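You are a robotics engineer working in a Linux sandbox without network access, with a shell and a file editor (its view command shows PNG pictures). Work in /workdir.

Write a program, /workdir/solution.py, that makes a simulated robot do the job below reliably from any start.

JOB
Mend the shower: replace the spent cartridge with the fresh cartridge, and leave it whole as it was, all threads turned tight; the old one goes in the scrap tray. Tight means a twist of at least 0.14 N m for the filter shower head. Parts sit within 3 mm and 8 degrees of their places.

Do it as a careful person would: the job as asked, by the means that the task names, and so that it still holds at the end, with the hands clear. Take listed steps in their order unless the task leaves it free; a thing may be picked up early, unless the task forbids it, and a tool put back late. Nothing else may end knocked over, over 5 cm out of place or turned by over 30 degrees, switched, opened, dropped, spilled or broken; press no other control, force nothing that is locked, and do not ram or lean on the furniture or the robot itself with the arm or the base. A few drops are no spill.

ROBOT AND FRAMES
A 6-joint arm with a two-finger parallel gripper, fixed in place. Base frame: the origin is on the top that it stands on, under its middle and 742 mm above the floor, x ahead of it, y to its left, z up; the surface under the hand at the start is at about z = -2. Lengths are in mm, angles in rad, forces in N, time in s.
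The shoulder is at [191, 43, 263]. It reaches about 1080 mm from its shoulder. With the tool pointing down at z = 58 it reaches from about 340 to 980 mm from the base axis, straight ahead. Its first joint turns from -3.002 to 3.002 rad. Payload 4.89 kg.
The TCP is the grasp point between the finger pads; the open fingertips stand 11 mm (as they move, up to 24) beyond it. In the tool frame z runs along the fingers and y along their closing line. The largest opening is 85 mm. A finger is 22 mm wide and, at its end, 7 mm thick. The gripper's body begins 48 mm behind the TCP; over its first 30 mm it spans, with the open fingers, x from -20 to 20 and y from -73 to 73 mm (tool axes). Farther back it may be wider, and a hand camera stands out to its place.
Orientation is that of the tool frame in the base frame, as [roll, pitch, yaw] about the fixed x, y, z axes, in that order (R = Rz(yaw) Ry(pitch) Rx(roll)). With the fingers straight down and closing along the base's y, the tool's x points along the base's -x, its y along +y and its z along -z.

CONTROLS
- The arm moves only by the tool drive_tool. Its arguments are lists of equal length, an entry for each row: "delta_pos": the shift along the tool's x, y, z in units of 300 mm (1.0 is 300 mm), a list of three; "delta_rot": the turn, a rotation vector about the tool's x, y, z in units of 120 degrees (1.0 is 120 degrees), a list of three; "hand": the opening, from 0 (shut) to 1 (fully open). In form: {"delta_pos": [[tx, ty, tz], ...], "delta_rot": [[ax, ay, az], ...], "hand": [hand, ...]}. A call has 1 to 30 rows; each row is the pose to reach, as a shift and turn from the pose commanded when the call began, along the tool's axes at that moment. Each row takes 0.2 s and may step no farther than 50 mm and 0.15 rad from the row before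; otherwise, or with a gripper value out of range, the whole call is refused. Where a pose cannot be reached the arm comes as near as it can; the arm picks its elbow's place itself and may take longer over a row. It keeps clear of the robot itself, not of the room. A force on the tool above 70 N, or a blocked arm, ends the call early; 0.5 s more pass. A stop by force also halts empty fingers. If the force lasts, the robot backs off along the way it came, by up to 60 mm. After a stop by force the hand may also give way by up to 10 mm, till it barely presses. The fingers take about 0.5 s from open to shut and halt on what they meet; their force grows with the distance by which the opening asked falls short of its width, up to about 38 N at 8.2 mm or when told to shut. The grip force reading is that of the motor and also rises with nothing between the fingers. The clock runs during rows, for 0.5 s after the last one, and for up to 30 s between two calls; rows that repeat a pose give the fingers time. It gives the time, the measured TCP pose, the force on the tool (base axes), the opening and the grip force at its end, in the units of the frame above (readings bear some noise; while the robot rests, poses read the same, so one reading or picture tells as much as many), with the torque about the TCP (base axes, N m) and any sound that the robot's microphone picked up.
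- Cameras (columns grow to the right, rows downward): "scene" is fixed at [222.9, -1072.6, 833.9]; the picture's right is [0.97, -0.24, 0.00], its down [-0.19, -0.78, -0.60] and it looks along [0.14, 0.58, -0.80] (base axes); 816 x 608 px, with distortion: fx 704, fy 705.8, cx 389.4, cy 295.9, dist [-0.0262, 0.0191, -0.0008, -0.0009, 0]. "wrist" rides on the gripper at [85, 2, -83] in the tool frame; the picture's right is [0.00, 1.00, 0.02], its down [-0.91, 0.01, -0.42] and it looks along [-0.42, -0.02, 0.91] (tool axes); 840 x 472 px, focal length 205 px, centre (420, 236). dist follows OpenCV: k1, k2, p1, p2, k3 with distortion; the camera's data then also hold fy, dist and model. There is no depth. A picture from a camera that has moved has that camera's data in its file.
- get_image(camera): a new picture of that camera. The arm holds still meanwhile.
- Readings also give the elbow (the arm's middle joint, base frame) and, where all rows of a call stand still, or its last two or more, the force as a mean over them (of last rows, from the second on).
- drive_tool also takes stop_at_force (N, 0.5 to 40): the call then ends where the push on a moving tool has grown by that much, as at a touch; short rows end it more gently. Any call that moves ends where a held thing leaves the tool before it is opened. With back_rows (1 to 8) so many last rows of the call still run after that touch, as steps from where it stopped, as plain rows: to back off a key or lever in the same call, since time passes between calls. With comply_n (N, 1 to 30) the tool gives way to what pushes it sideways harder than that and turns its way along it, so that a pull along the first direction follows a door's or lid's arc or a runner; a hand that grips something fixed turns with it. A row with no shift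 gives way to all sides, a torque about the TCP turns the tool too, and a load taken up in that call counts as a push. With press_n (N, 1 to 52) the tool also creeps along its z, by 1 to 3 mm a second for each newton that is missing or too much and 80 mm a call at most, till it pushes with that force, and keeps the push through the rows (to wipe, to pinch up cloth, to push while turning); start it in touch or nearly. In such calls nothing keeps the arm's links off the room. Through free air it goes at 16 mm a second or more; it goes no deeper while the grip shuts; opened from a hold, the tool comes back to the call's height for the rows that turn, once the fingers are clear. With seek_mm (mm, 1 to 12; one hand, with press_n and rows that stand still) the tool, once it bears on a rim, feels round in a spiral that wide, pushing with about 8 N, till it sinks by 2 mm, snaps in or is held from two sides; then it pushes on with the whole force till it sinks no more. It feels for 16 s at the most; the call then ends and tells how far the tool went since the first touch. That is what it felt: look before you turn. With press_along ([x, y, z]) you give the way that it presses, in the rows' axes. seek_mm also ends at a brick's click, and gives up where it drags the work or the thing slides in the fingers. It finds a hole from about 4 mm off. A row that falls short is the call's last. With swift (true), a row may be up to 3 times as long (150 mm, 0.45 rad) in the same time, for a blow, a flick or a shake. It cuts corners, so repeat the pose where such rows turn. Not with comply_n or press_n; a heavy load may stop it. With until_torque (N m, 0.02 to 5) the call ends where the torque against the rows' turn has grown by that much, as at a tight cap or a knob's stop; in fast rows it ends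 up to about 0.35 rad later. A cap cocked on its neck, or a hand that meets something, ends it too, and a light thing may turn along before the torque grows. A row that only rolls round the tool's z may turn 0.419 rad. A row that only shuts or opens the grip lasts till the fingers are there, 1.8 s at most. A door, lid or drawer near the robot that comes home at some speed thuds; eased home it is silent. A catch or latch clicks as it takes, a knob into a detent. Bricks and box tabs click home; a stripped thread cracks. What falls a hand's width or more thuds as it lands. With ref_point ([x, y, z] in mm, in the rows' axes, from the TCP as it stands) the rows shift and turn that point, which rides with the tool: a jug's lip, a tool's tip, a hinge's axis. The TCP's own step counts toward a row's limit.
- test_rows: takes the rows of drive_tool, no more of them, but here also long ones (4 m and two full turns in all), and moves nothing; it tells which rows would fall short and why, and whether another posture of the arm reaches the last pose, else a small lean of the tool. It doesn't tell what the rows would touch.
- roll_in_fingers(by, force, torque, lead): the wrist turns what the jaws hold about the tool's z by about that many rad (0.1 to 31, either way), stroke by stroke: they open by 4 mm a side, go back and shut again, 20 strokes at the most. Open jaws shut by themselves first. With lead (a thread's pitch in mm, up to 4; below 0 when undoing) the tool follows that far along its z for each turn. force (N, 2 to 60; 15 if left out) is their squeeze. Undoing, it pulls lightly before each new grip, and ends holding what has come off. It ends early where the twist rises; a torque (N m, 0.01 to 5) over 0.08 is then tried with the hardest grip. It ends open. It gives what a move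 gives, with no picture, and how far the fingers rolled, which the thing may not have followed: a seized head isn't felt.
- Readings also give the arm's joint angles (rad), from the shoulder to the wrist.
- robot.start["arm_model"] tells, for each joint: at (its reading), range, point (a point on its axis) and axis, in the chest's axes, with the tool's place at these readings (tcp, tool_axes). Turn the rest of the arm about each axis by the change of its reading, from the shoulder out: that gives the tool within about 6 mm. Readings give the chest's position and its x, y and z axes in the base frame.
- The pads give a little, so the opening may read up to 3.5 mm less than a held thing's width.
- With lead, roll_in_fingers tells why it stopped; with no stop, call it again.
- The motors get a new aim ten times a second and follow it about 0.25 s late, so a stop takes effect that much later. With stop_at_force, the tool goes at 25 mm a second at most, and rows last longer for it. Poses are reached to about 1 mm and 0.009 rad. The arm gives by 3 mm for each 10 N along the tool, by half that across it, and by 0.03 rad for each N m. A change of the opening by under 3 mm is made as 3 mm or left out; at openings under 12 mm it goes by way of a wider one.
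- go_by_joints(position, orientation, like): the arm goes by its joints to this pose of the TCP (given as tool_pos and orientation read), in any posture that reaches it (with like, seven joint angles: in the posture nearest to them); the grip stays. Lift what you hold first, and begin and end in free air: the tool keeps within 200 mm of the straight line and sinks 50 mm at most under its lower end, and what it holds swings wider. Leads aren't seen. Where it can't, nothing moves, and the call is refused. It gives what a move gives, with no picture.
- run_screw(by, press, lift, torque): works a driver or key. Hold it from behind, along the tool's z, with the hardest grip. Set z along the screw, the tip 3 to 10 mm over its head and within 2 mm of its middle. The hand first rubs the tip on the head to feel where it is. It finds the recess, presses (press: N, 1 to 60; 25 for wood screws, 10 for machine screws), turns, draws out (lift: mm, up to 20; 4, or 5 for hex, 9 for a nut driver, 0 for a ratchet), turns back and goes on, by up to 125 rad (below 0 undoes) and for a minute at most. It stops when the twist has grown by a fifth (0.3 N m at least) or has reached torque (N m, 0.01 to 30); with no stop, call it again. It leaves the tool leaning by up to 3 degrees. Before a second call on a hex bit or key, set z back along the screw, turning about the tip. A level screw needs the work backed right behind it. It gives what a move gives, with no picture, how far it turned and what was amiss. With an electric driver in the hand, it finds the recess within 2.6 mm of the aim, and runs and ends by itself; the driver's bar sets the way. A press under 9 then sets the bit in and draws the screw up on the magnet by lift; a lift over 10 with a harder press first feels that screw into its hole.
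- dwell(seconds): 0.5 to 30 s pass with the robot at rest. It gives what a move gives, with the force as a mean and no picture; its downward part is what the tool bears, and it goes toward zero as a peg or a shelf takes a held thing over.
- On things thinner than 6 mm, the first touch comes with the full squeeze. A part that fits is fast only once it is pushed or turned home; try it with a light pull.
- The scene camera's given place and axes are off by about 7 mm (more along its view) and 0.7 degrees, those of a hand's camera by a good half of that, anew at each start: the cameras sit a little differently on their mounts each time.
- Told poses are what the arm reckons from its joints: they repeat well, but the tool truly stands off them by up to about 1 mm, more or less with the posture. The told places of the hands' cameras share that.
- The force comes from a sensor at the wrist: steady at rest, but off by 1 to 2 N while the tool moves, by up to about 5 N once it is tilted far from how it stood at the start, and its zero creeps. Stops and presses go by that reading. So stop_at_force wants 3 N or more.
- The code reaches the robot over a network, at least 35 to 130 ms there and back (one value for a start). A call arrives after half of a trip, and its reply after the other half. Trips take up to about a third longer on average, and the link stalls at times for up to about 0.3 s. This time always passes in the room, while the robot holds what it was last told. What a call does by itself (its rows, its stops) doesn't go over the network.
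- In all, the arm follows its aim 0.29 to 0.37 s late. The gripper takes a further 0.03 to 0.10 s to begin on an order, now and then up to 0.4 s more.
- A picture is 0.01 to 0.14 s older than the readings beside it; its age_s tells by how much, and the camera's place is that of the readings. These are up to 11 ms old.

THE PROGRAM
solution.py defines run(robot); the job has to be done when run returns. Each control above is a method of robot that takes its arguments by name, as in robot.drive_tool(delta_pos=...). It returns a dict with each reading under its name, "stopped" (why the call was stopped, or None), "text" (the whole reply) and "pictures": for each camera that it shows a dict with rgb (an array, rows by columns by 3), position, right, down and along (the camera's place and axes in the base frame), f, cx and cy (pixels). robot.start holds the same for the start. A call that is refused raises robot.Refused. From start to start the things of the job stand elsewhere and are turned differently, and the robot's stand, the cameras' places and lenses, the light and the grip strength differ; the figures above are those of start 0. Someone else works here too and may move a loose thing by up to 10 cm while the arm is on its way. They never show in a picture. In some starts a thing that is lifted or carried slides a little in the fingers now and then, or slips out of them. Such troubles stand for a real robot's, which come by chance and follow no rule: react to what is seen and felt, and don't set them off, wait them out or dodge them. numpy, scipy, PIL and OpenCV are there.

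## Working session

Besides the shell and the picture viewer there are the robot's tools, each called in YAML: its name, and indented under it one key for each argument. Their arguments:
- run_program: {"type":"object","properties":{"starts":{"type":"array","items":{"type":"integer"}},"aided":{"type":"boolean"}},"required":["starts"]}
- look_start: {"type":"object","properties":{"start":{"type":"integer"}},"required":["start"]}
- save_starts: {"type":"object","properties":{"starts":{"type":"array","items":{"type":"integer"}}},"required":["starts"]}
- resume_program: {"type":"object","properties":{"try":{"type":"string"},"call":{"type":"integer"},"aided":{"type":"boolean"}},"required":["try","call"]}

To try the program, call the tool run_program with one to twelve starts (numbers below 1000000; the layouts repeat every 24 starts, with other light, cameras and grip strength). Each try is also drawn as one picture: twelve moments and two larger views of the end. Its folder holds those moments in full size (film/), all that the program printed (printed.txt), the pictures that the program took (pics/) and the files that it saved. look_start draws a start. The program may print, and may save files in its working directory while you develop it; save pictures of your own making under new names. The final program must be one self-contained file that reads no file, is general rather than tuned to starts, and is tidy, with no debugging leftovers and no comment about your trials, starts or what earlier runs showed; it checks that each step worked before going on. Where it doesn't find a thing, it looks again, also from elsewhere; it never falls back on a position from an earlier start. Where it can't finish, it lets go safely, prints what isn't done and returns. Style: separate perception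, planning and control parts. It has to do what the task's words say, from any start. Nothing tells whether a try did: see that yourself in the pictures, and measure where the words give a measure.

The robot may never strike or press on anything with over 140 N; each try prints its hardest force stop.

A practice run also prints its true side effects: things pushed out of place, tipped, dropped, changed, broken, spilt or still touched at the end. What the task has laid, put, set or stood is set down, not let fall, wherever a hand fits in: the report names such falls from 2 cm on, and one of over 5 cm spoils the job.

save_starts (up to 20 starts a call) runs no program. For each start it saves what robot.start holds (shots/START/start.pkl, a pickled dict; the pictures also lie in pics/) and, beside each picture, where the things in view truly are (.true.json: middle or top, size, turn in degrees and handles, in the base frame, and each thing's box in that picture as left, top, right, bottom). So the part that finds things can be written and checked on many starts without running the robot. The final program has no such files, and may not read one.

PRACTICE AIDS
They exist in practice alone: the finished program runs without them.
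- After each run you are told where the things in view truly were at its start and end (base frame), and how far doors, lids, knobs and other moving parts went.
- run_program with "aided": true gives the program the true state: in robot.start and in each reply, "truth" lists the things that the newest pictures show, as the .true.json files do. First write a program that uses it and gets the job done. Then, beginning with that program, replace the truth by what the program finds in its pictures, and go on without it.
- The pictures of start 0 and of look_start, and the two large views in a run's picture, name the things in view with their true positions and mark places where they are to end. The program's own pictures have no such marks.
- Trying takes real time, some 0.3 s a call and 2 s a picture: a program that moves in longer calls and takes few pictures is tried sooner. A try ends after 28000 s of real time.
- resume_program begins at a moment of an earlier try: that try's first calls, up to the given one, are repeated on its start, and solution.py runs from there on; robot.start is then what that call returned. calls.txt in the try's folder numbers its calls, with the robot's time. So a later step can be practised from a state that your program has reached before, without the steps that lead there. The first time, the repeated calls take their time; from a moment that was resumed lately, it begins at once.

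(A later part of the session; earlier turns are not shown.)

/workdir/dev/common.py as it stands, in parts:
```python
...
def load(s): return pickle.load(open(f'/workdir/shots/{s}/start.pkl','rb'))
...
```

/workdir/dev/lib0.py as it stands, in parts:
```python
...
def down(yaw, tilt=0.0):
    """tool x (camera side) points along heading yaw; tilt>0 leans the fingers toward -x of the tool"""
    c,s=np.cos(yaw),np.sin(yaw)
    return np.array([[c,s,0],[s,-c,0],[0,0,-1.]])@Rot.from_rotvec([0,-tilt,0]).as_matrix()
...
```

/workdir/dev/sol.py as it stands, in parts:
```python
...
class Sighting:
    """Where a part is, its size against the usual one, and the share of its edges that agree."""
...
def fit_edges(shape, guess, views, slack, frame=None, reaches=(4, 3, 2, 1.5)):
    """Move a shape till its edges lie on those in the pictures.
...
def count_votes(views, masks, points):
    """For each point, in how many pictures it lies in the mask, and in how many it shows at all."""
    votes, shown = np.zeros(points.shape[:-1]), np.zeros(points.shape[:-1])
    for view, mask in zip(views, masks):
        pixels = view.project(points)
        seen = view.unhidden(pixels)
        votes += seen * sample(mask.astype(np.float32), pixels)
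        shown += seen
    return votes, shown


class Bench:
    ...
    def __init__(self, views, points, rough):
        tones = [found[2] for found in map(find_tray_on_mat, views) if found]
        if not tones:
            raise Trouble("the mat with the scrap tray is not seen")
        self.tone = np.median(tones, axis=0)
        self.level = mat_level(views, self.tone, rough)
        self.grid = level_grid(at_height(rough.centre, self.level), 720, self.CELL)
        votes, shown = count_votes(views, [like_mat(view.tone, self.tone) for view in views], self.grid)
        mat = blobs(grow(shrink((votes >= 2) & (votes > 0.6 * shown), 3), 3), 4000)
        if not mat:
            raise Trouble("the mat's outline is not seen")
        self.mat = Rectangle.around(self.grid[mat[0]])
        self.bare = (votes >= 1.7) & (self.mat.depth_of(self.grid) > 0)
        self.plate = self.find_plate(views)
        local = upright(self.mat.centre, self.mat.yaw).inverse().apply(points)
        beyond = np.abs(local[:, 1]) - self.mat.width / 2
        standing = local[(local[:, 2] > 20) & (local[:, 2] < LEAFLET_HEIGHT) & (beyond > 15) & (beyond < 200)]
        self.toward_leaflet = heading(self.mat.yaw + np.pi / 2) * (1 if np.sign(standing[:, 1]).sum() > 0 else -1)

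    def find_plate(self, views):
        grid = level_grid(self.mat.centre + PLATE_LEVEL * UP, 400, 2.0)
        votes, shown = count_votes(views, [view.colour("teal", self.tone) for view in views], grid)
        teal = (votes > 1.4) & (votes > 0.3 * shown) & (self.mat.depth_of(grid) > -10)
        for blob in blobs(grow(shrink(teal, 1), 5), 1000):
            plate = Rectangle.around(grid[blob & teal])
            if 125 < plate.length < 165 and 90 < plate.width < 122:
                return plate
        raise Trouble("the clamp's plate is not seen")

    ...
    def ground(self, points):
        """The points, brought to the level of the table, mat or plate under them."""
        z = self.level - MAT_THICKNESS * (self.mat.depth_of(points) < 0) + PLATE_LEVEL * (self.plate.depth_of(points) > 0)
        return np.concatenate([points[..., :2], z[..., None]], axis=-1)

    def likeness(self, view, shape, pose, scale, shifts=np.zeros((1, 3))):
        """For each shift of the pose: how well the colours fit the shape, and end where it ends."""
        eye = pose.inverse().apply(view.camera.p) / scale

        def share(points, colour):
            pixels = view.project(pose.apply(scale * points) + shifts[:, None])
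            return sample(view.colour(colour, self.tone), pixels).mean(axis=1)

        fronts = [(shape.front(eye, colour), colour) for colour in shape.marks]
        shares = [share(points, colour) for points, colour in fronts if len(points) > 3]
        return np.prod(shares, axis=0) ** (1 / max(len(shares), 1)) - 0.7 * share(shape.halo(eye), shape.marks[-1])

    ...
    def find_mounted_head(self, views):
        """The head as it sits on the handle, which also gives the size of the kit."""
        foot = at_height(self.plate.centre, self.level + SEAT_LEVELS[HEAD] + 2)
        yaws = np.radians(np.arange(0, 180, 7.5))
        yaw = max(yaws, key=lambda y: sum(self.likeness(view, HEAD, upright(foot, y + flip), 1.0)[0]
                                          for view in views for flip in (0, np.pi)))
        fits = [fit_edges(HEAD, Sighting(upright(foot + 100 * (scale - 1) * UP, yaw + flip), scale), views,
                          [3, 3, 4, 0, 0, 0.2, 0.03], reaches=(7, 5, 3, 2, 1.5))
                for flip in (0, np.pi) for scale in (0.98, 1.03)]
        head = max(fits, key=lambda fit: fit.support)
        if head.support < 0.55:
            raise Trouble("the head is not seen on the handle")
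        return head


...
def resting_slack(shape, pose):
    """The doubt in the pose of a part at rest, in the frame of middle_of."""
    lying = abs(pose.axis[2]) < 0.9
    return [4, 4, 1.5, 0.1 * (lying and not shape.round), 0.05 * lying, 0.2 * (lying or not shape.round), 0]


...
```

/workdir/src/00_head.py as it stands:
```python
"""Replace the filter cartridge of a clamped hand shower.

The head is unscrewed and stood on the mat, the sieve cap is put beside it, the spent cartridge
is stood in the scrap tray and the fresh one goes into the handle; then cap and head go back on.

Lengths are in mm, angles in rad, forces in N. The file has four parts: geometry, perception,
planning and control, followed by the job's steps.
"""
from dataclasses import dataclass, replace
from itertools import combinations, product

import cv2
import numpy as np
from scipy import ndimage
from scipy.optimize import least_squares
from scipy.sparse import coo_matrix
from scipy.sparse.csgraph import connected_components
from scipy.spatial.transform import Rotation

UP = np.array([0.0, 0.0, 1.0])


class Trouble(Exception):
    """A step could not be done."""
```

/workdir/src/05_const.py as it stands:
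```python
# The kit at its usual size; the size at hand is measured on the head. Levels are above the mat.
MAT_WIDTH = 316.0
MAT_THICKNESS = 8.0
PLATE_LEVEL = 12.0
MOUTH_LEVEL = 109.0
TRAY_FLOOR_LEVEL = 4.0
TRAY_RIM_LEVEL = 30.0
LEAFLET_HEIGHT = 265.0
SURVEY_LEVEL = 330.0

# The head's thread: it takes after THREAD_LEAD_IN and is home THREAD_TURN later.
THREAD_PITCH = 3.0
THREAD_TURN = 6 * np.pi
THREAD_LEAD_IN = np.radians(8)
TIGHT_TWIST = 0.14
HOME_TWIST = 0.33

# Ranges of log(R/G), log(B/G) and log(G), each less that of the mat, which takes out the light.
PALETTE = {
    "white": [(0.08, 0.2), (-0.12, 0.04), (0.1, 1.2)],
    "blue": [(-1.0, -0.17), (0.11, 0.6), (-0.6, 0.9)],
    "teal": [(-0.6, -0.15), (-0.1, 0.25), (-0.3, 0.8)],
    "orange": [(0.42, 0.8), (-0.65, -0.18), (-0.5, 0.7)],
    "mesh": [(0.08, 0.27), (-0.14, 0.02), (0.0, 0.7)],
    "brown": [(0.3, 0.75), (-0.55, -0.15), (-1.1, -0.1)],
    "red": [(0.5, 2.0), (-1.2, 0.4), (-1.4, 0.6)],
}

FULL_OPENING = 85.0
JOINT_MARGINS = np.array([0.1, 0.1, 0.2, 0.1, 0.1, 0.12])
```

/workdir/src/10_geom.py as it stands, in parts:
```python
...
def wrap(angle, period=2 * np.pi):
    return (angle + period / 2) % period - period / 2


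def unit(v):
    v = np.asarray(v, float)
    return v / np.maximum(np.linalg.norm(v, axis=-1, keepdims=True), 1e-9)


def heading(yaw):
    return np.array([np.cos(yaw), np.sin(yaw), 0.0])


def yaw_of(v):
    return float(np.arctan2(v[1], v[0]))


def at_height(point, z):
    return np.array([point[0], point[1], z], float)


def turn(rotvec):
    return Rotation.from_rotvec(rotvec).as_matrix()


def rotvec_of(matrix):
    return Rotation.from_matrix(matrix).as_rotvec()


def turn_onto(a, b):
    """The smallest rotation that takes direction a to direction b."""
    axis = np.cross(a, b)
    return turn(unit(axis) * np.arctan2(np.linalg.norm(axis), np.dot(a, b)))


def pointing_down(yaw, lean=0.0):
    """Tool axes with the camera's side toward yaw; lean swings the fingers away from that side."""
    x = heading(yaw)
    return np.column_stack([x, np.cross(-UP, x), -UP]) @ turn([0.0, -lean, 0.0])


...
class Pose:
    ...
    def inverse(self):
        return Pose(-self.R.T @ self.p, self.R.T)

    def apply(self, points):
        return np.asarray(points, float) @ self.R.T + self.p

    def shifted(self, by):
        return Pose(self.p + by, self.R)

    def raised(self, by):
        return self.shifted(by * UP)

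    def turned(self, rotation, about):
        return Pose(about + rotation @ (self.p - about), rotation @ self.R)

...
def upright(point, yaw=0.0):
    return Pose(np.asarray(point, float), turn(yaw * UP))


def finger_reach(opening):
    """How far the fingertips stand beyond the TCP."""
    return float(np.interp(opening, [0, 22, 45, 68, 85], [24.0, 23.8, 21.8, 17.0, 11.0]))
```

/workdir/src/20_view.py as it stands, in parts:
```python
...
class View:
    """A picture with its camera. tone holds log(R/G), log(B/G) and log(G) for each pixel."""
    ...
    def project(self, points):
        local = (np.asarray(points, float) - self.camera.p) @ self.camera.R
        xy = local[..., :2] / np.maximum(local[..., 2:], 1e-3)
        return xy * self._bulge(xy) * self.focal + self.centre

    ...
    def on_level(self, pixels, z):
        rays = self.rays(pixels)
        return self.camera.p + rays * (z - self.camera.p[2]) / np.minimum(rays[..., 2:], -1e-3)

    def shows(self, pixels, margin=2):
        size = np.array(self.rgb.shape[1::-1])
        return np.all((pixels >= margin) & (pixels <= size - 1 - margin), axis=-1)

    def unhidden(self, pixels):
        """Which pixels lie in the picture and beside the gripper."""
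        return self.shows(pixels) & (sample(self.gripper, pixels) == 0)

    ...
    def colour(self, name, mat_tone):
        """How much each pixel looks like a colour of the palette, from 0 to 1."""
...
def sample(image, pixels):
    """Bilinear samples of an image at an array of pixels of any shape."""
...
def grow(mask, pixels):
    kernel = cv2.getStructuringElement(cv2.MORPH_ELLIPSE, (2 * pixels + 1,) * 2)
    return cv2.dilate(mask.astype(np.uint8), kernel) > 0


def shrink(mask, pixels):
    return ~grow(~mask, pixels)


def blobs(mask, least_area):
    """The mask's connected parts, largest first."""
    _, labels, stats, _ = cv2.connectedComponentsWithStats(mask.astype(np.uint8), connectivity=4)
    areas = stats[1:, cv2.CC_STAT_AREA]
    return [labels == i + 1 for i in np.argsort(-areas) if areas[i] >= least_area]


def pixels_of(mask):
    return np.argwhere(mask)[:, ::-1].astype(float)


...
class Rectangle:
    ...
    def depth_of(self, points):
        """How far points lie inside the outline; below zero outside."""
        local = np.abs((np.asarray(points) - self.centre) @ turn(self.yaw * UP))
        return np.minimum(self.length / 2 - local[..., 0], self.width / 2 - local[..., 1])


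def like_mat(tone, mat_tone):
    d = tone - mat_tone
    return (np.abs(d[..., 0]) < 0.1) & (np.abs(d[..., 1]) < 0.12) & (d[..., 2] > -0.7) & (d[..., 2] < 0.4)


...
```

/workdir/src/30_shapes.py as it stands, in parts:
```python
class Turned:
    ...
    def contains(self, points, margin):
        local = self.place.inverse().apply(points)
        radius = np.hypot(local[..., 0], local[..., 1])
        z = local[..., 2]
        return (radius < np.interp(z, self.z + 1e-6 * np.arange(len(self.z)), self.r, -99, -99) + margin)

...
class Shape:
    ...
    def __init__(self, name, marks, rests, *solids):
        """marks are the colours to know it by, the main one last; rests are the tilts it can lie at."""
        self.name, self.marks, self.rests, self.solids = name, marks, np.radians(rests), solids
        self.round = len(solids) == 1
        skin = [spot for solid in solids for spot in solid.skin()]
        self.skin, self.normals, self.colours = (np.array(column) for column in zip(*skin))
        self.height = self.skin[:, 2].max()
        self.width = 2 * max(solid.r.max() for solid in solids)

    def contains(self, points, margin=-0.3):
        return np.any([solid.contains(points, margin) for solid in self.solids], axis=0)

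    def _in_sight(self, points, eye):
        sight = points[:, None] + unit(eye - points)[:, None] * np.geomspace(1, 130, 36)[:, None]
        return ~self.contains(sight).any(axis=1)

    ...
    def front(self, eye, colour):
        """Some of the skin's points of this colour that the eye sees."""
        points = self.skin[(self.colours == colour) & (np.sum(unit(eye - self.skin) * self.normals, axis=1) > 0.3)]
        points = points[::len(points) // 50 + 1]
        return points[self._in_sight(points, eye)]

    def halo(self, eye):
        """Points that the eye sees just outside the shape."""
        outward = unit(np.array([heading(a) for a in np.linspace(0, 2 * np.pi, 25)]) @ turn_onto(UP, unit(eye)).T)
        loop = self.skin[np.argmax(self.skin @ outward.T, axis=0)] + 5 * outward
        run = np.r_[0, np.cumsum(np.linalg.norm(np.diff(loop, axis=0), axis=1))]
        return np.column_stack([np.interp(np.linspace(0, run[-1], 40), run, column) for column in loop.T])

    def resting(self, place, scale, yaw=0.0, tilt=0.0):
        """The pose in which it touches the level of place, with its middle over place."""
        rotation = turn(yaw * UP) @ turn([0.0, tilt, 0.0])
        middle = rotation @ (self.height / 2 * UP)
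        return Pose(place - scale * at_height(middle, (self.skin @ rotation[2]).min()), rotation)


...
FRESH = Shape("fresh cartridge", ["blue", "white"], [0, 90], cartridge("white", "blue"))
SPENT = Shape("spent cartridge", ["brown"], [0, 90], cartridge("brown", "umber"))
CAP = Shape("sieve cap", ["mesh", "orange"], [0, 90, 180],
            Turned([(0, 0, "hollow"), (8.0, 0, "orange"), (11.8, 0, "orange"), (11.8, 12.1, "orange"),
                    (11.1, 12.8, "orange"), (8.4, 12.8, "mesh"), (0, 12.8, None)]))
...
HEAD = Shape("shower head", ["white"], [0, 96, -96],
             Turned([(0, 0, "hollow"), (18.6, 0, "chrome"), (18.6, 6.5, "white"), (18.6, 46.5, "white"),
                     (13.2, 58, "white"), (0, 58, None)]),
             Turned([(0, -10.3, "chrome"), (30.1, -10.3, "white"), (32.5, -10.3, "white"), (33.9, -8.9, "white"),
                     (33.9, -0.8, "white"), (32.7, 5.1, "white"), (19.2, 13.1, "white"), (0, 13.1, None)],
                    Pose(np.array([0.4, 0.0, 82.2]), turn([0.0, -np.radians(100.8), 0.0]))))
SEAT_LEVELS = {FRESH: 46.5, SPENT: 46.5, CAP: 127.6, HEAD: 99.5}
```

```bash
cd /workdir
python - <<'E'
import re
def sub(f,a,b,n=1):
    s=open(f).read(); assert a in s,(f,a); open(f,'w').write(s.replace(a,b,n))
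sub('src/00_head.py','is stood in the scrap tray','is laid in the scrap tray')
sub('src/00_head.py','from dataclasses import','from copy import copy\nfrom dataclasses import')
sub('src/00_head.py','from scipy.spatial.transform','from scipy.spatial.distance import cdist\nfrom scipy.spatial.transform')
sub('src/05_const.py','MOUTH_LEVEL = 109.0\n','CLAMP_LEVEL = 55.0\nMOUTH_LEVEL = 109.0\n')
sub('src/05_const.py','LEAFLET_HEIGHT = 265.0\n','CLUTTER_LEVEL = 33.0\nLEAFLET_WIDTH = 420.0\nLEAFLET_HEIGHT = 265.0\n')
sub('src/05_const.py','FULL_OPENING = 85.0\n','NUDGE_REACH = 100.0\nFULL_OPENING = 85.0\n')
# shapes: seated variant
sub('src/30_shapes.py','''        self.width = 2 * max(solid.r.max() for solid in solids)
''','''        self.sunk = -np.inf

    def sunk_by(self, depth):
        """The same shape, of which only the part above this depth shows."""
        shape = copy(self)
        shape.sunk = depth
        return shape
''')
sub('src/30_shapes.py','return ~self.contains(sight).any(axis=1)','return ~self.contains(sight).any(axis=1) & (points[:, 2] > self.sunk)')
sub('src/30_shapes.py','''        loop = self.skin[np.argmax(self.skin @ outward.T, axis=0)] + 5 * outward
''','''        skin = self.skin[self.skin[:, 2] > self.sunk]
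        loop = skin[np.argmax(skin @ outward.T, axis=0)] + 5 * outward
''')
sub('src/10_geom.py','''def turn(rotvec):''','''def apart(a, b):
    """The level distance between points."""
    return np.linalg.norm((np.asarray(a) - b)[..., :2], axis=-1)


def turn(rotvec):''')
E
cat > src/40_scene.py <<'E'
def level_grid(centre, reach, cell):
    steps = np.arange(-reach, reach + cell / 2, cell)
    return centre + np.stack(np.meshgrid(steps, steps, [0.0]), axis=-1)[:, :, 0]


def mat_level(views, mat_tone, rough):
    """The mat's top, from the height at which its outline agrees between the pictures."""
    outlines = []
    for view in views:
        mat = grow(shrink(like_mat(view.tone, mat_tone), 2), 2)
        outline = mat & ~shrink(mat, 1)
        pixels = pixels_of(outline & ~grow(view.gripper > 0, 4))
        pixels = pixels[np.abs(rough.depth_of(view.on_level(pixels, rough.centre[2]))) < 45]
        outlines.append((pixels[::3], cv2.distanceTransform((~outline).astype(np.uint8), cv2.DIST_L2, 5)))

    def disagreement(z):
        points = np.vstack([view.on_level(pixels, z) for view, (pixels, _) in zip(views, outlines)])
        return sum(np.minimum(sample(distance, view.project(points)), 2.0).sum()
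                   for view, (_, distance) in zip(views, outlines))

    return min(rough.centre[2] + np.arange(-70.0, 71.0), key=disagreement) + MAT_THICKNESS / 2


def count_votes(views, masks, points):
    """For each point, in how many pictures it lies in the mask, and in how many it shows at all."""
    votes, shown = np.zeros(points.shape[:-1]), np.zeros(points.shape[:-1])
    for view, mask in zip(views, masks):
        pixels = view.project(points)
        seen = view.unhidden(pixels)
        votes += seen * sample(mask.astype(np.float32), pixels)
        shown += seen
    return votes, shown


class Bench:
    """What stays put: the mat, the low things on it, the clamp's plate and the leaflet."""

    CELL = 4.0

    def __init__(self, views, points, rough):
        tones = [found[2] for found in map(find_tray_on_mat, views) if found]
        if not tones:
            raise Trouble("the mat with the scrap tray is not seen")
        self.tone = np.median(tones, axis=0)
        self.level = mat_level(views, self.tone, rough)
        self.grid = level_grid(at_height(rough.centre, self.level), 720, self.CELL)
        votes, shown = count_votes(views, [like_mat(view.tone, self.tone) for view in views], self.grid)
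        mat = blobs(grow(shrink((votes >= 2) & (votes > 0.6 * shown), 3), 3), 4000)
        if not mat:
            raise Trouble("the mat's outline is not seen")
        self.mat = Rectangle.around(self.grid[mat[0]])
        clutter = grow(shrink((votes < 1.7) & (self.mat.depth_of(self.grid) > 8), 1), 1)
        self._room = (ndimage.distance_transform_edt(~clutter) * self.CELL).astype(np.float32)
        self.plate = self._find_plate(views)
        self.leaflet = self._find_leaflet(points)

    def _find_plate(self, views):
        grid = level_grid(self.mat.centre + PLATE_LEVEL * UP, 400, 2.0)
        votes, shown = count_votes(views, [view.colour("teal", self.tone) for view in views], grid)
        teal = (votes > 1.4) & (votes > 0.3 * shown) & (self.mat.depth_of(grid) > -10)
        for blob in blobs(grow(shrink(teal, 1), 5), 1000):
            plate = Rectangle.around(grid[blob & teal])
            if 125 < plate.length < 165 and 90 < plate.width < 122:
                return plate
        raise Trouble("the clamp's plate is not seen")

    def _find_leaflet(self, points):
        """A frame on the mat's edge before the leaflet's middle, with y toward it."""
        best = []
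        for yaw in (self.mat.yaw, self.mat.yaw + np.pi):
            edge = upright(self.mat.centre, yaw) @ upright([0.0, self.mat.width / 2, 0.0])
            x, y, z = edge.inverse().apply(points).T
            on_sheet = x[(z > 20) & (z < LEAFLET_HEIGHT) & (np.abs(y - 30 - z / 2) < 40) & (np.abs(x) < 400)]
            if len(on_sheet) > max(len(best), 10):
                best, leaflet = on_sheet, edge @ upright([np.percentile(on_sheet, [2, 98]).mean(), 0.0, 0.0])
        if not len(best):
            raise Trouble("the leaflet is not seen")
        return leaflet

    def room(self, points):
        """How far the points are from the nearest thing that was seen on the mat."""
        return sample(self._room, (np.asarray(points) - self.grid[0, 0])[..., :2] / self.CELL)

    def ground(self, points):
        """The points, brought to the level of the table, mat or plate under them."""
        z = (self.level - MAT_THICKNESS * (self.mat.depth_of(points) < 0)
             + PLATE_LEVEL * (self.plate.depth_of(points) > 0))
        return np.concatenate([points[..., :2], np.asarray(z)[..., None]], axis=-1)


def middle_of(shape, pose):
    return upright(pose.apply(shape.height / 2 * UP), yaw_of(pose.R[:, 1]) - np.pi / 2)


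def resting_slack(shape, pose):
    """The doubt in the pose of a part at rest, in the frame of middle_of."""
    lying = abs(pose.axis[2]) < 0.9
    return [4, 4, 1.5, 0.1 * (lying and not shape.round), 0.05 * lying, 0.2 * (lying or not shape.round), 0]


class Scene:
    """The bench, the size of the kit, and where the tray and each loose part were last seen."""

    def __init__(self, bench, head_views):
        self.bench = bench
        self.scale = 1.0
        head = self._find_mounted_head(head_views)
        self.scale = head.scale
        self.handle = at_height(head.pose.p, bench.level)
        self.parts = {HEAD: head.pose}
        self.tray = None

    def _find_mounted_head(self, views):
        foot = at_height(self.bench.plate.centre, self.bench.level + SEAT_LEVELS[HEAD] + 2)
        yaws = np.radians(np.arange(0, 180, 7.5))
        yaw = max(yaws, key=lambda y: sum(self.likeness(view, HEAD, upright(foot, y + flip))[0]
                                          for view in views for flip in (0, np.pi)))
        fits = [fit_edges(HEAD, Sighting(upright(foot + 100 * (scale - 1) * UP, yaw + flip), scale), views,
                          [3, 3, 4, 0, 0, 0.2, 0.03], reaches=(7, 5, 3, 2, 1.5))
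                for flip in (0, np.pi) for scale in (0.98, 1.03)]
        head = max(fits, key=lambda fit: fit.support)
        if head.support < 0.55:
            raise Trouble("the head is not seen on the handle")
        return head

    def over_handle(self, level, yaw=0.0):
        return upright(self.handle + self.scale * level * UP, yaw)

    def seat(self, shape):
        return self.over_handle(SEAT_LEVELS[shape])

    def on_handle(self, pose):
        return apart(pose.p, self.handle) < 6 and pose.tilt < 0.2

    def skin(self, shape, pose):
        return pose.apply(self.scale * shape.skin[::5])

    def note_tray(self, view):
        """Look for the scrap tray's rim; tells whether the picture shows it."""
        red = view.colour("red", self.bench.tone) > 0.5
        red[red] = self.bench.mat.depth_of(view.on_level(pixels_of(red), self.bench.level)) > 0
        for blob in blobs(grow(shrink(red, 3), 3), 400)[:3]:
            tray = Rectangle.around(view.on_level(pixels_of(blob), self.bench.level + TRAY_RIM_LEVEL))
            if 125 < tray.length < 195 and 108 < tray.width < 170:
                self.tray = tray
                return True
        return False

    def is_bare(self, view, spot, radius):
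        """Whether nothing but mat shows round a spot."""
        points = level_grid(at_height(spot, self.bench.level), radius, 3.0)
        votes, shown = count_votes([view], [like_mat(view.tone, self.bench.tone)], points[apart(points, spot) < radius])
        return votes.sum() >= 0.9 * shown.sum()

    def likeness(self, view, shape, pose, shifts=np.zeros((1, 3))):
        """For each shift of the pose: how well the colours fit the shape, and end where it ends."""
        eye = pose.inverse().apply(view.camera.p) / self.scale

        def share(points, colour):
            pixels = view.project(pose.apply(self.scale * points) + shifts[:, None])
            return sample(view.colour(colour, self.bench.tone), pixels).mean(axis=1)

        fronts = [(shape.front(eye, colour), colour) for colour in shape.marks]
        shares = [share(points, colour) for points, colour in fronts if len(points) > 3]
        return np.prod(shares, axis=0) ** (1 / max(len(shares), 1)) - 0.7 * share(shape.halo(eye), shape.marks[-1])

    def confirm(self, shape, guess, views):
        """The sighting of a part that rests at or close to a guessed pose, or None."""
        if shape in (FRESH, SPENT) and self.on_handle(guess):
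            shape = shape.sunk_by(MOUTH_LEVEL - SEAT_LEVELS[shape] + 2)
        seen = fit_edges(shape, Sighting(guess, self.scale), views, resting_slack(shape, guess), middle_of(shape, guess))
        colours = np.mean([self.likeness(view, shape, seen.pose)[0] for view in views])
        return replace(seen, support=seen.support + 0.5 * colours) if seen.support > 0.5 and colours > 0.2 else None

    def search(self, shape, views, centre, reach, tilts=(0.0,)):
        """The best sighting of a part that rests at one of these tilts within reach of centre, or None."""
        bench = self.bench
        tile = level_grid(np.zeros(3), 18, 3.0).reshape(-1, 3)
        places = bench.ground(level_grid(centre, 36 * np.ceil(reach / 36), 36.0).reshape(-1, 3))
        places = places[bench.mat.depth_of(places) > (-150 if any(tilts) else -30)]
        places = places[bench.leaflet.inverse().apply(places)[:, 1] < 45]
        guesses = []
        for view, tilt, place in product(views, tilts, places):
            middle = middle_of(shape, shape.resting(place, self.scale, 0.0, tilt)).p
            if sample(view.colour(shape.marks[-1], bench.tone), view.project(middle + tile)).sum() < 3:
                continue
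            for yaw in np.linspace(0, 2 * np.pi, 1 if shape.round and abs(np.sin(tilt)) < 0.1 else 20, endpoint=False):
                pose = shape.resting(place, self.scale, yaw, tilt)
                scores = self.likeness(view, shape, pose, tile)
                if scores.max() > 0.2:
                    guesses.append((scores.max(), pose.shifted(tile[scores.argmax()])))
        guesses.sort(key=lambda guess: -guess[0])
        sightings = filter(None, (self.confirm(shape, pose, views) for _, pose in guesses[:10]))
        return max(sightings, key=lambda seen: seen.support, default=None)

    def find(self, shape, views, expected, reach):
        """A part's pose: where it is expected, on its seat, or standing or lying within reach; or None."""
        seen = (self.confirm(shape, expected, views)
                or self.search(shape, views, expected.p, reach)
                or self.confirm(shape, self.seat(shape), views)
                or self.search(shape, views, expected.p, reach, shape.rests[1:]))
        return seen and seen.pose

    def in_hand(self, shape, hold, view):
        """How a part sits in the fingers now, if it sat at hold before."""
        frame = Pose(view.tool.apply([0.0, 0.0, 12.0]), view.tool.R)
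        kept = fit_edges(shape, Sighting(view.tool @ hold, self.scale), [view], [0.1, 0.3, 0.1, 0, 0, 0, 0], frame, (2, 1.5))
        slid = max((fit_edges(shape, Sighting(view.tool @ hold.raised(by), self.scale), [view],
                              [3, 0.3, 4, 0.005, 0.15, 0, 0], frame, (6, 4, 3, 2, 1.5)) for by in (0, 4, 8)),
                   key=lambda fit: fit.support)
        return view.tool.inverse() @ slid.pose if slid.support > max(0.55, kept.support + 0.12) else hold


E
cat > src/50_kin.py <<'E'
# ======================================================================================
# Planning
# ======================================================================================

class Kinematics:
    """The arm's model, to tell ahead which poses it reaches and how it stands there."""

    def __init__(self, start):
        model = start["arm_model"]
        chest = Pose(np.array(start["chest position"], float), np.array(start["chest axes"], float).T)
        self.used = [i for i, axis in enumerate(model["axis"]) if np.linalg.norm(axis) > 0.5]
        self.zero = np.array(model["at"])[self.used]
        self.limits = np.array(model["range"])[self.used] + np.outer(JOINT_MARGINS, [1, -1])
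        self.points = chest.apply(np.array(model["point"])[self.used])
        self.axes = unit(np.array(model["axis"])[self.used] @ chest.R.T)
        self.tool = chest @ Pose(np.array(model["tcp"], float), turn(rotvec_of(np.array(model["tool_axes"]).T)))
        self.base = at_height(self.points[0], 0.0)

    def _forward(self, joints):
        """The tool's pose, and a point and the direction of each joint's axis."""
        motion, lines = upright(np.zeros(3)), []
        for point, axis, rotation in zip(self.points, self.axes, turn(self.axes * (joints - self.zero)[:, None])):
            lines.append((motion.apply(point), motion.R @ axis))
            motion = motion @ Pose(point - rotation @ point, rotation)
        return (motion @ self.tool, *np.array(lines).transpose(1, 0, 2))

    def solve(self, pose):
        """Joint angles that come nearest to a pose in the starting posture, and whether they will do."""
        joints = self.zero.copy()
        joints[0] += wrap(yaw_of(pose.p - self.base) - yaw_of(self.tool.p - self.base))
        joints[-1] += wrap(self._forward(joints)[0].yaw - pose.yaw)
        for _ in range(20):
            now, points, axes = self._forward(joints)
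            error = np.r_[pose.p - now.p, 300 * rotvec_of(pose.R @ now.R.T)]
            arrived = np.abs(error).max() < 0.2
            if arrived:
                break
            jacobian = np.hstack([np.cross(axes, now.p - points), 300 * axes]).T
            step = np.linalg.solve(jacobian.T @ jacobian + 25 * np.eye(6), jacobian.T @ error)
            joints = joints + step * min(1.0, 0.4 / np.abs(step).max())
            joints[:-1] = np.clip(joints, *self.limits.T)[:-1]
        joints[-1] = wrap(joints[-1])
        return joints, arrived and self.limits[-1, 0] < joints[-1] < self.limits[-1, 1]

    def reaches(self, *poses):
        return all(self.solve(pose)[1] for pose in poses)

    def underside(self, joints):
        """Points under and beside the forearm and the wrist."""
        chain = self._forward(joints)[1][2:]
        spine = np.vstack([np.linspace(a, b, 7) for a, b in zip(chain, chain[1:])])
        around = np.array([[0, 0, -60], [55, 0, -35], [-55, 0, -35], [0, 55, -35], [0, -55, -35]])
        return (spine[:, None] + around).reshape(-1, 3)

    def outward(self, point):
        return unit(at_height(point - self.base, 0.0))

    def within_reach(self, pose):
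        """The pose, drawn toward the base as far as it takes to reach it."""
        for distance in range(0, 400, 10):
            nearer = pose.shifted(-distance * self.outward(pose.p))
            if self.reaches(nearer):
                return nearer
        raise Trouble("a place is out of the arm's reach")

    def easy_yaw(self, point):
        """The tool's yaw at which the last joint is in the middle of its range."""
        yaw = yaw_of(-self.outward(point))
        return yaw + self.solve(self.within_reach(Pose(np.asarray(point, float), pointing_down(yaw))))[0][-1]

    def path(self, start, goal, step):
        """Poses from start to goal, on an arc round the base, that keep the last joint in its range."""
        swing = turn_onto(start.axis, goal.axis)
        roll = rotvec_of((swing @ start.R).T @ goal.R)[2]
        change = self.solve(goal)[0] - self.solve(start)[0]
        roll += 2 * np.pi * np.round((change[-1] - change[0] - roll) / (2 * np.pi))
        bearing = yaw_of(start.p - self.base)
        sweep = wrap(yaw_of(goal.p - self.base) - bearing)
        first, last = (np.array([apart(pose.p, self.base), pose.p[2]]) for pose in (start, goal))
        length = np.hypot(np.linalg.norm(last - first), sweep * max(first[0], last[0]))
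        count = int(max(length / step, np.hypot(np.linalg.norm(rotvec_of(swing)), roll) / 0.14)) + 1
        poses = []
        for share in np.arange(1, count + 1) / count:
            radius, z = first + share * (last - first)
            poses.append(Pose(self.base + radius * heading(bearing + share * sweep) + z * UP,
                              turn(share * rotvec_of(swing)) @ start.R @ turn(share * roll * UP)))
        return poses

    def survey_poses(self, mat):
        """Poses high over the mat that differ enough in roll, place and lean to calibrate the camera."""
        middle = mat.centre + SURVEY_LEVEL * UP
        yaw = self.easy_yaw(middle)
        poses = self.poses_round(middle)
        for along in (heading(mat.yaw), -heading(mat.yaw)):
            poses.append(Pose(middle + 170 * along, pointing_down(yaw)))
            poses.append(Pose(middle + 60 * along, turn_onto(UP, unit(UP + 0.45 * along)) @ pointing_down(yaw)))
        return [self.within_reach(pose) for pose in poses]

    def poses_round(self, point):
        """Poses at a point with the camera on four sides of it."""
        yaw = self.easy_yaw(point)
        return [self.within_reach(Pose(point, pointing_down(yaw + roll))) for roll in (2.4, 0.8, -2.4, -0.8)]


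E
cat > src/55_plan.py <<'E'
@dataclass(frozen=True)
class Grip:
    """How a part is held: at which level on it, how far beyond the TCP, and with which openings."""
    level: float
    depth: float
    width: float
    spare: float
    squeeze: float


GRIPS = {FRESH: Grip(74.0, 16.0, 22.4, 20.0, 22.0), SPENT: Grip(74.0, 16.0, 22.4, 20.0, 22.0),
         CAP: Grip(6.5, 19.5, 23.5, 18.0, 3.0), HEAD: Grip(82.2, 5.0, 67.5, 20.0, 67.0)}


@dataclass(frozen=True)
class Load:
    """A part in the fingers; hold is its pose in the tool frame."""
    shape: Shape
    hold: Pose

    @staticmethod
    def taken(shape, part, tool):
        """The load that a part becomes when the fingers shut on it and centre it."""
        seen = tool.inverse() @ part
        contact = seen.apply(GRIPS[shape].level * UP)
        hold = seen.turned(turn_onto(seen.axis, unit(seen.axis * [1, 0, 1])), contact).shifted(-contact * [0, 1, 0])
        if shape.round:
            hold = Pose(hold.p, turn([0.0, np.arctan2(hold.axis[0], hold.axis[2]), 0.0]))
        return Load(shape, hold)

    def tool_for(self, part):
        return part @ self.hold.inverse()

    @property
    def lean(self):
        """The tool's lean, as in pointing_down, when the part is upright."""
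        return float(np.arctan2(-self.hold.axis[0], -self.hold.axis[2]))


def hand_points(opening):
    """Points on the fingers, the gripper's body and its fittings, in the tool frame."""
    tip, inner = finger_reach(opening), opening / 2
    layers = [((-11, 0, 11), (inner, inner + 7), tip), ((-11, 11), (inner + 12,), tip - 18),
              ((-16, 16), (inner, inner + 26), tip - 38), ((-20, 20), (0, 25, 50, 52 + inner / 2), -48),
              ((-40, 0, 40), (0, 35), -78), ((-70, -50), (0, 22), -80), ((68, 85, 102), (0, 27), -70),
              ((115,), (0, 27), -95), ((-70, -45, 0, 45), (0, 45), -130)]
    return np.array([(x, side * y, z) for xs, ys, z in layers for x in xs for y in ys for side in (-1, 1)])


class Planner:
    """Chooses grips, places and ways that the arm reaches and that keep clear of the scene."""

    YAWS = np.radians(np.arange(0, 360, 15))

    def __init__(self, kinematics, scene):
        self.kinematics, self.scene, self.bench = kinematics, scene, scene.bench

    def open_for(self, shape):
        return min(FULL_OPENING, GRIPS[shape].width * self.scene.scale + GRIPS[shape].spare)

    def tops(self, points, margin, stray=0.0, without=None):
        """The height of what stands under each point, grown by margin; loose parts may be off by stray."""
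        scene, bench = self.scene, self.bench
        along, beyond, _ = bench.leaflet.inverse().apply(points).T
        to_handle = apart(points, scene.handle) - margin
        plate_depth = bench.plate.depth_of(points)
        by_leaflet = (np.abs(along) < LEAFLET_WIDTH / 2 + 40 + margin) & (beyond < 300)
        things = [((bench.room(points) < margin + 3) & (plate_depth < -margin - 9), CLUTTER_LEVEL),
                  (plate_depth > -margin, PLATE_LEVEL - 1.5),
                  (to_handle < 42, CLAMP_LEVEL),
                  (to_handle < 19, MOUTH_LEVEL * scene.scale),
                  (by_leaflet & (beyond > 15 - margin), np.minimum(2 * (beyond + margin - 15), LEAFLET_HEIGHT))]
        if scene.tray is not None:
            tray_depth = scene.tray.depth_of(points)
            things[0] = (things[0][0] & (tray_depth < 0), CLUTTER_LEVEL)
            things.append((np.abs(tray_depth - 6) < 10 + margin, TRAY_RIM_LEVEL))
        tops = bench.ground(points)[:, 2]
        for covered, level in things:
            tops = np.where(covered, np.maximum(tops, bench.level + level + margin), tops)
        for shape, pose in scene.parts.items():
            if shape is not without:
                skin = scene.skin(shape, pose)
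                near = cdist(points[:, :2], skin[:, :2]) < 5 + margin + stray * (not scene.on_handle(pose))
                tops = np.maximum(tops, np.where(near, skin[:, 2] + margin, -np.inf).max(axis=1))
        return tops

    def _points(self, tool, joints, opening, load=None):
        points = [tool.apply(hand_points(opening)), self.kinematics.underside(joints)]
        return np.vstack(points + ([self.scene.skin(load.shape, tool @ load.hold)] if load else []))

    def safe_height(self, tool, opening, load=None):
        """The TCP's lowest height over this place at which all is well clear, should things have been moved."""
        points = self._points(tool, self.kinematics.solve(tool)[0], opening, load)
        tops = np.maximum(self.tops(points, 20.0, NUDGE_REACH), self.bench.level + CLUTTER_LEVEL + 10)
        return tool.p[2] + (tops - points[:, 2]).max()

    def route(self, start, goal, opening, load):
        """The corners of a way up, across and down."""
        z = max(start.p[2], goal.p[2])
        for _ in range(2):
            corners = [pose.raised(z - pose.p[2]) for pose in (start, goal)]
            way = corners[:1] + self.kinematics.path(*corners, 25.0)
            z = max(z, *(self.safe_height(pose, opening, load) for pose in way))
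        return [pose.raised(z - pose.p[2]) for pose in (start, goal)] + [goal]

    def _best(self, options, opening, wrist, without=None):
        """Of (tool pose, cost, result), the result whose pose is in reach, clear and least crowded; or None."""
        best, least = None, np.inf
        for tool, cost, result in options:
            if cost >= least:
                continue
            joints, reached = self.kinematics.solve(tool)
            points = self._points(tool, joints, opening)
            if not reached or np.any(points[:, 2] < self.tops(points, 1.0, without=without)):
                continue
            cost += abs(joints[-1] - wrist) + sum(np.sum(points[:, 2] < self.tops(points, margin, without=without))
                                                  for margin in (6.0, 15.0, 30.0))
            if cost < least and self.kinematics.reaches(tool.raised(self.bench.level + 270 - tool.p[2])):
                best, least = result, cost
        return best

    def viewpoints(self, shape, part, wrist):
        """Two poses over a part from which the camera sees it from different sides."""
        place = at_height(middle_of(shape, part).p, self.scene.skin(shape, part)[:, 2].max() + 40)
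        easy = self.kinematics.easy_yaw(place)
        place = self.kinematics.within_reach(Pose(at_height(place, self.bench.level + 280), pointing_down(easy))).p * [1, 1, 0] + place * UP
        rolls = np.arange(-2.7, 2.8, 0.45)
        poses = [Pose(place, pointing_down(easy - roll)) for roll in rolls]
        lifts = np.maximum([self.safe_height(pose, FULL_OPENING) - place[2] for pose in poses], 0)
        sights = [np.linspace(middle_of(shape, part).p, pose.apply([82.0, 0.0, -80.0]), 12)[2:] for pose in poses]
        hidden = [np.sum(sight[:, 2] < self.tops(sight, 6.0, without=shape)) for sight in sights]
        costs = lifts / 20 + 3 * np.array(hidden) + 0.5 * np.abs(rolls - wrist)
        i = int(np.argmin(costs[:-3] + costs[3:]))
        pair = sorted((i, i + 3), key=lambda j: abs(rolls[j] - wrist))
        return [poses[j].raised(lifts[i:i + 4].max()) for j in pair]

    def lookouts(self, near):
        """Poses from which the camera covers the mat, the nearest first."""
        mat = self.bench.mat
        places = [near] + sorted((mat.centre + along * heading(mat.yaw) for along in (-240, -80, 80, 240)),
                                 key=lambda place: apart(place, near))
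        for place, roll in product(places, (-1.6, 1.6)):
            place = at_height(place, self.bench.level + 170)
            pose = Pose(place, pointing_down(self.kinematics.easy_yaw(place) + roll))
            pose = self.kinematics.within_reach(pose.raised(110)).raised(-110)
            yield pose.raised(max(0.0, self.safe_height(pose, FULL_OPENING) - place[2]))

    def grip(self, shape, part, wrist, misfit):
        """The tool's pose to take a part; misfit(load) tells how badly a hold suits what comes next."""
        scene, grip = self.scene, GRIPS[shape]
        contact = part.apply(scene.scale * grip.level * UP)
        floor = scene.over_handle(MOUTH_LEVEL + 2).p[2] if scene.on_handle(part) else -np.inf
        floor = max(floor, scene.skin(shape, part)[:, 2].min()) + 2
        side = middle_of(shape, part).yaw
        yaws = self.YAWS if shape.round and abs(part.axis[2]) > 0.9 else (side, side + np.pi)
        options = []
        for lean, yaw in product(np.radians([0, -12, 12, -25, 25, -37, 37, -46, -55]), yaws):
            tool = Pose(contact, pointing_down(yaw, lean)) @ upright(-grip.depth * UP)
            tips = tool.apply([[x, 0.0, finger_reach(grip.width)] for x in (-11, 11)])
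            tool = tool.raised(max(0.0, floor - tips[:, 2].min()))
            options.append((tool, misfit(Load.taken(shape, part, tool)), tool))
        tool = self._best(sorted(options, key=lambda option: option[1]), self.open_for(shape), wrist, shape)
        if tool is None:
            raise Trouble(f"the hand cannot get at the {shape.name}")
        return tool

    def parking(self, load, wrist, shunned):
        """A pose for the load on bare mat, as upright as the hold allows and with room all round."""
        scene, bench = self.scene, self.bench
        spots = bench.ground(bench.grid[::4, ::4].reshape(-1, 3))
        spots = spots[(bench.mat.depth_of(spots) > 45) & (bench.room(spots) > 35)]
        others = [scene.handle] + [middle_of(*item).p for item in scene.parts.items()] + shunned
        room = np.minimum(bench.room(spots), -scene.tray.depth_of(spots))
        radius = apart(spots, self.kinematics.base)
        merit = (2 * np.minimum(room, 60) + np.minimum(cdist(spots[:, :2], np.array(others)[:, :2]).min(axis=1), 140)
                 + 0.5 * np.minimum(bench.mat.depth_of(spots), 80) - 0.15 * apart(spots, scene.handle)
                 + 0.5 * np.minimum(-bench.leaflet.inverse().apply(spots)[:, 1], 130)
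                 - 0.5 * np.abs(radius - np.clip(radius, 450, 830)))
        order = np.argsort(-merit)[:120:4]
        for tilt in load.lean - np.clip(load.lean, -0.97, 0.97 * np.array([1.0, 0.6])).tolist() if False else [0.0]:
            for i in order:
                poses = [load.shape.resting(spots[i], scene.scale, yaw, tilt) for yaw in self.YAWS]
                pose = self._best([(load.tool_for(pose), self._awkwardness(load, pose), pose) for pose in poses],
                                  self.open_for(load.shape), wrist)
                if pose is not None:
                    return pose
        raise Trouble(f"there is no room to put the {load.shape.name} down")

    def _awkwardness(self, load, pose):
        """A cost for parking a part so that it cannot be taken from both of its sides."""
        if load.shape.round:
            return 0.0
        return 10.0 * (abs(wrap(pose.yaw - self.kinematics.easy_yaw(pose.p + 100 * UP), np.pi)) < 0.6)

    def in_tray(self, load, wrist):
        """A pose for the load in the tray: lying, with its gripped end just off the floor, else standing."""
        tray = self.scene.tray
        middle = at_height(tray.centre, self.bench.level + TRAY_FLOOR_LEVEL)
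        for tilt in (np.radians(82) * np.sign(load.lean), 0.0):
            options = []
            for inward, yaw in product((0, 15, 30), self.YAWS):
                pose = load.shape.resting(middle - inward * self.kinematics.outward(middle), self.scene.scale, yaw, tilt)
                gap = tray.depth_of(self.scene.skin(load.shape, pose)).min()
                if gap > 16:
                    options.append((load.tool_for(pose), 30.0 - min(gap, 30.0), pose))
            pose = self._best(options, self.open_for(load.shape), wrist)
            if pose is not None:
                return pose
        raise Trouble("the hand cannot get into the scrap tray")


E
cat > src/70_arm.py <<'E'
# ======================================================================================
# Control
# ======================================================================================

class Arm:
    """Moves in the base frame, on top of the robot's rows in the tool frame."""

    def __init__(self, robot):
        self.robot = robot
        self.kinematics = Kinematics(robot.start)
        self.asked_opening = FULL_OPENING
        self._note(robot.start)

    def _note(self, reply):
        self.pose = Pose(np.array(reply["tool_pos"], float),
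                         Rotation.from_euler("xyz", reply["orientation"]).as_matrix())
        self.wrist = float(reply["joint angles"][-1])
        self.twist = float(reply["wrist_torque"][2])
        self.opening = float(reply["opening"])
        self.stopped = reply["stopped"]

    def picture(self, camera="wrist"):
        return View(self.robot.get_image(camera=camera)["pictures"][camera], self.pose)

    def _rows(self, shifts, turns, **options):
        try:
            reply = self.robot.drive_tool(delta_pos=(np.asarray(shifts, float) / 300).tolist(),
                                          delta_rot=(np.asarray(turns, float) / np.radians(120)).tolist(),
                                          hand=[self.asked_opening / FULL_OPENING] * len(shifts), **options)
        except self.robot.Refused as refusal:
            raise Trouble(f"a move was refused ({refusal})") from refusal
        self._note(reply)
        if any(key.startswith("out of reach") for key in reply):
            raise Trouble("a move fell short")

    def rest(self, rows=2, **options):
        self._rows(np.zeros((rows, 3)), np.zeros((rows, 3)), **options)

    def set_opening(self, opening):
        opening = float(np.clip(opening, 0, FULL_OPENING))
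        if opening != self.asked_opening:
            self.asked_opening = opening
            self.rest(3)

    def roll(self, angle, advance=0.0, step=0.4, **options):
        """Turn about the tool's z while going along it by advance."""
        share = np.linspace(0, 1, int(abs(angle) / step) + 2)[1:, None]
        self._rows(share * advance * UP, share * angle * UP, **options)

    def _follow(self, poses, **options):
        """Go through the poses; tells whether the tool was stopped on the way."""
        origin = self.pose
        for first in range(0, len(poses), 21):
            rows = [origin.inverse() @ pose for pose in poses[first:first + 21]]
            self._rows([row.p for row in rows], [rotvec_of(row.R) for row in rows], **options)
            if self.stopped:
                return True
            origin = origin @ rows[-1]
        return False

    def move(self, *corners, step=40.0):
        """A move through free air."""
        poses, last = [], self.pose
        for corner in corners:
            poses += self.kinematics.path(last, corner, step) + [corner]
            last = corner
        if self._follow(poses + [last]):
            raise Trouble(f"a move was cut short ({self.stopped})")

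    def settle(self, goal, point=np.zeros(3)):
        """A short move through free air, corrected till a point that rides with the tool is in place."""
        for _ in range(3):
            miss = self.pose.apply(point) - goal.apply(point)
            if np.linalg.norm(miss * [1, 1, 0.5]) < 0.55 and np.linalg.norm(rotvec_of(goal.R.T @ self.pose.R)) < 0.012:
                break
            self.move(goal, step=20.0)

    def feel(self, goal, force=4.0, step=1.2):
        """A slow move that ends at a touch; tells whether there was one."""
        return self._follow(self.kinematics.path(self.pose, goal, step), stop_at_force=force)


E
```

```text
(no output)
```

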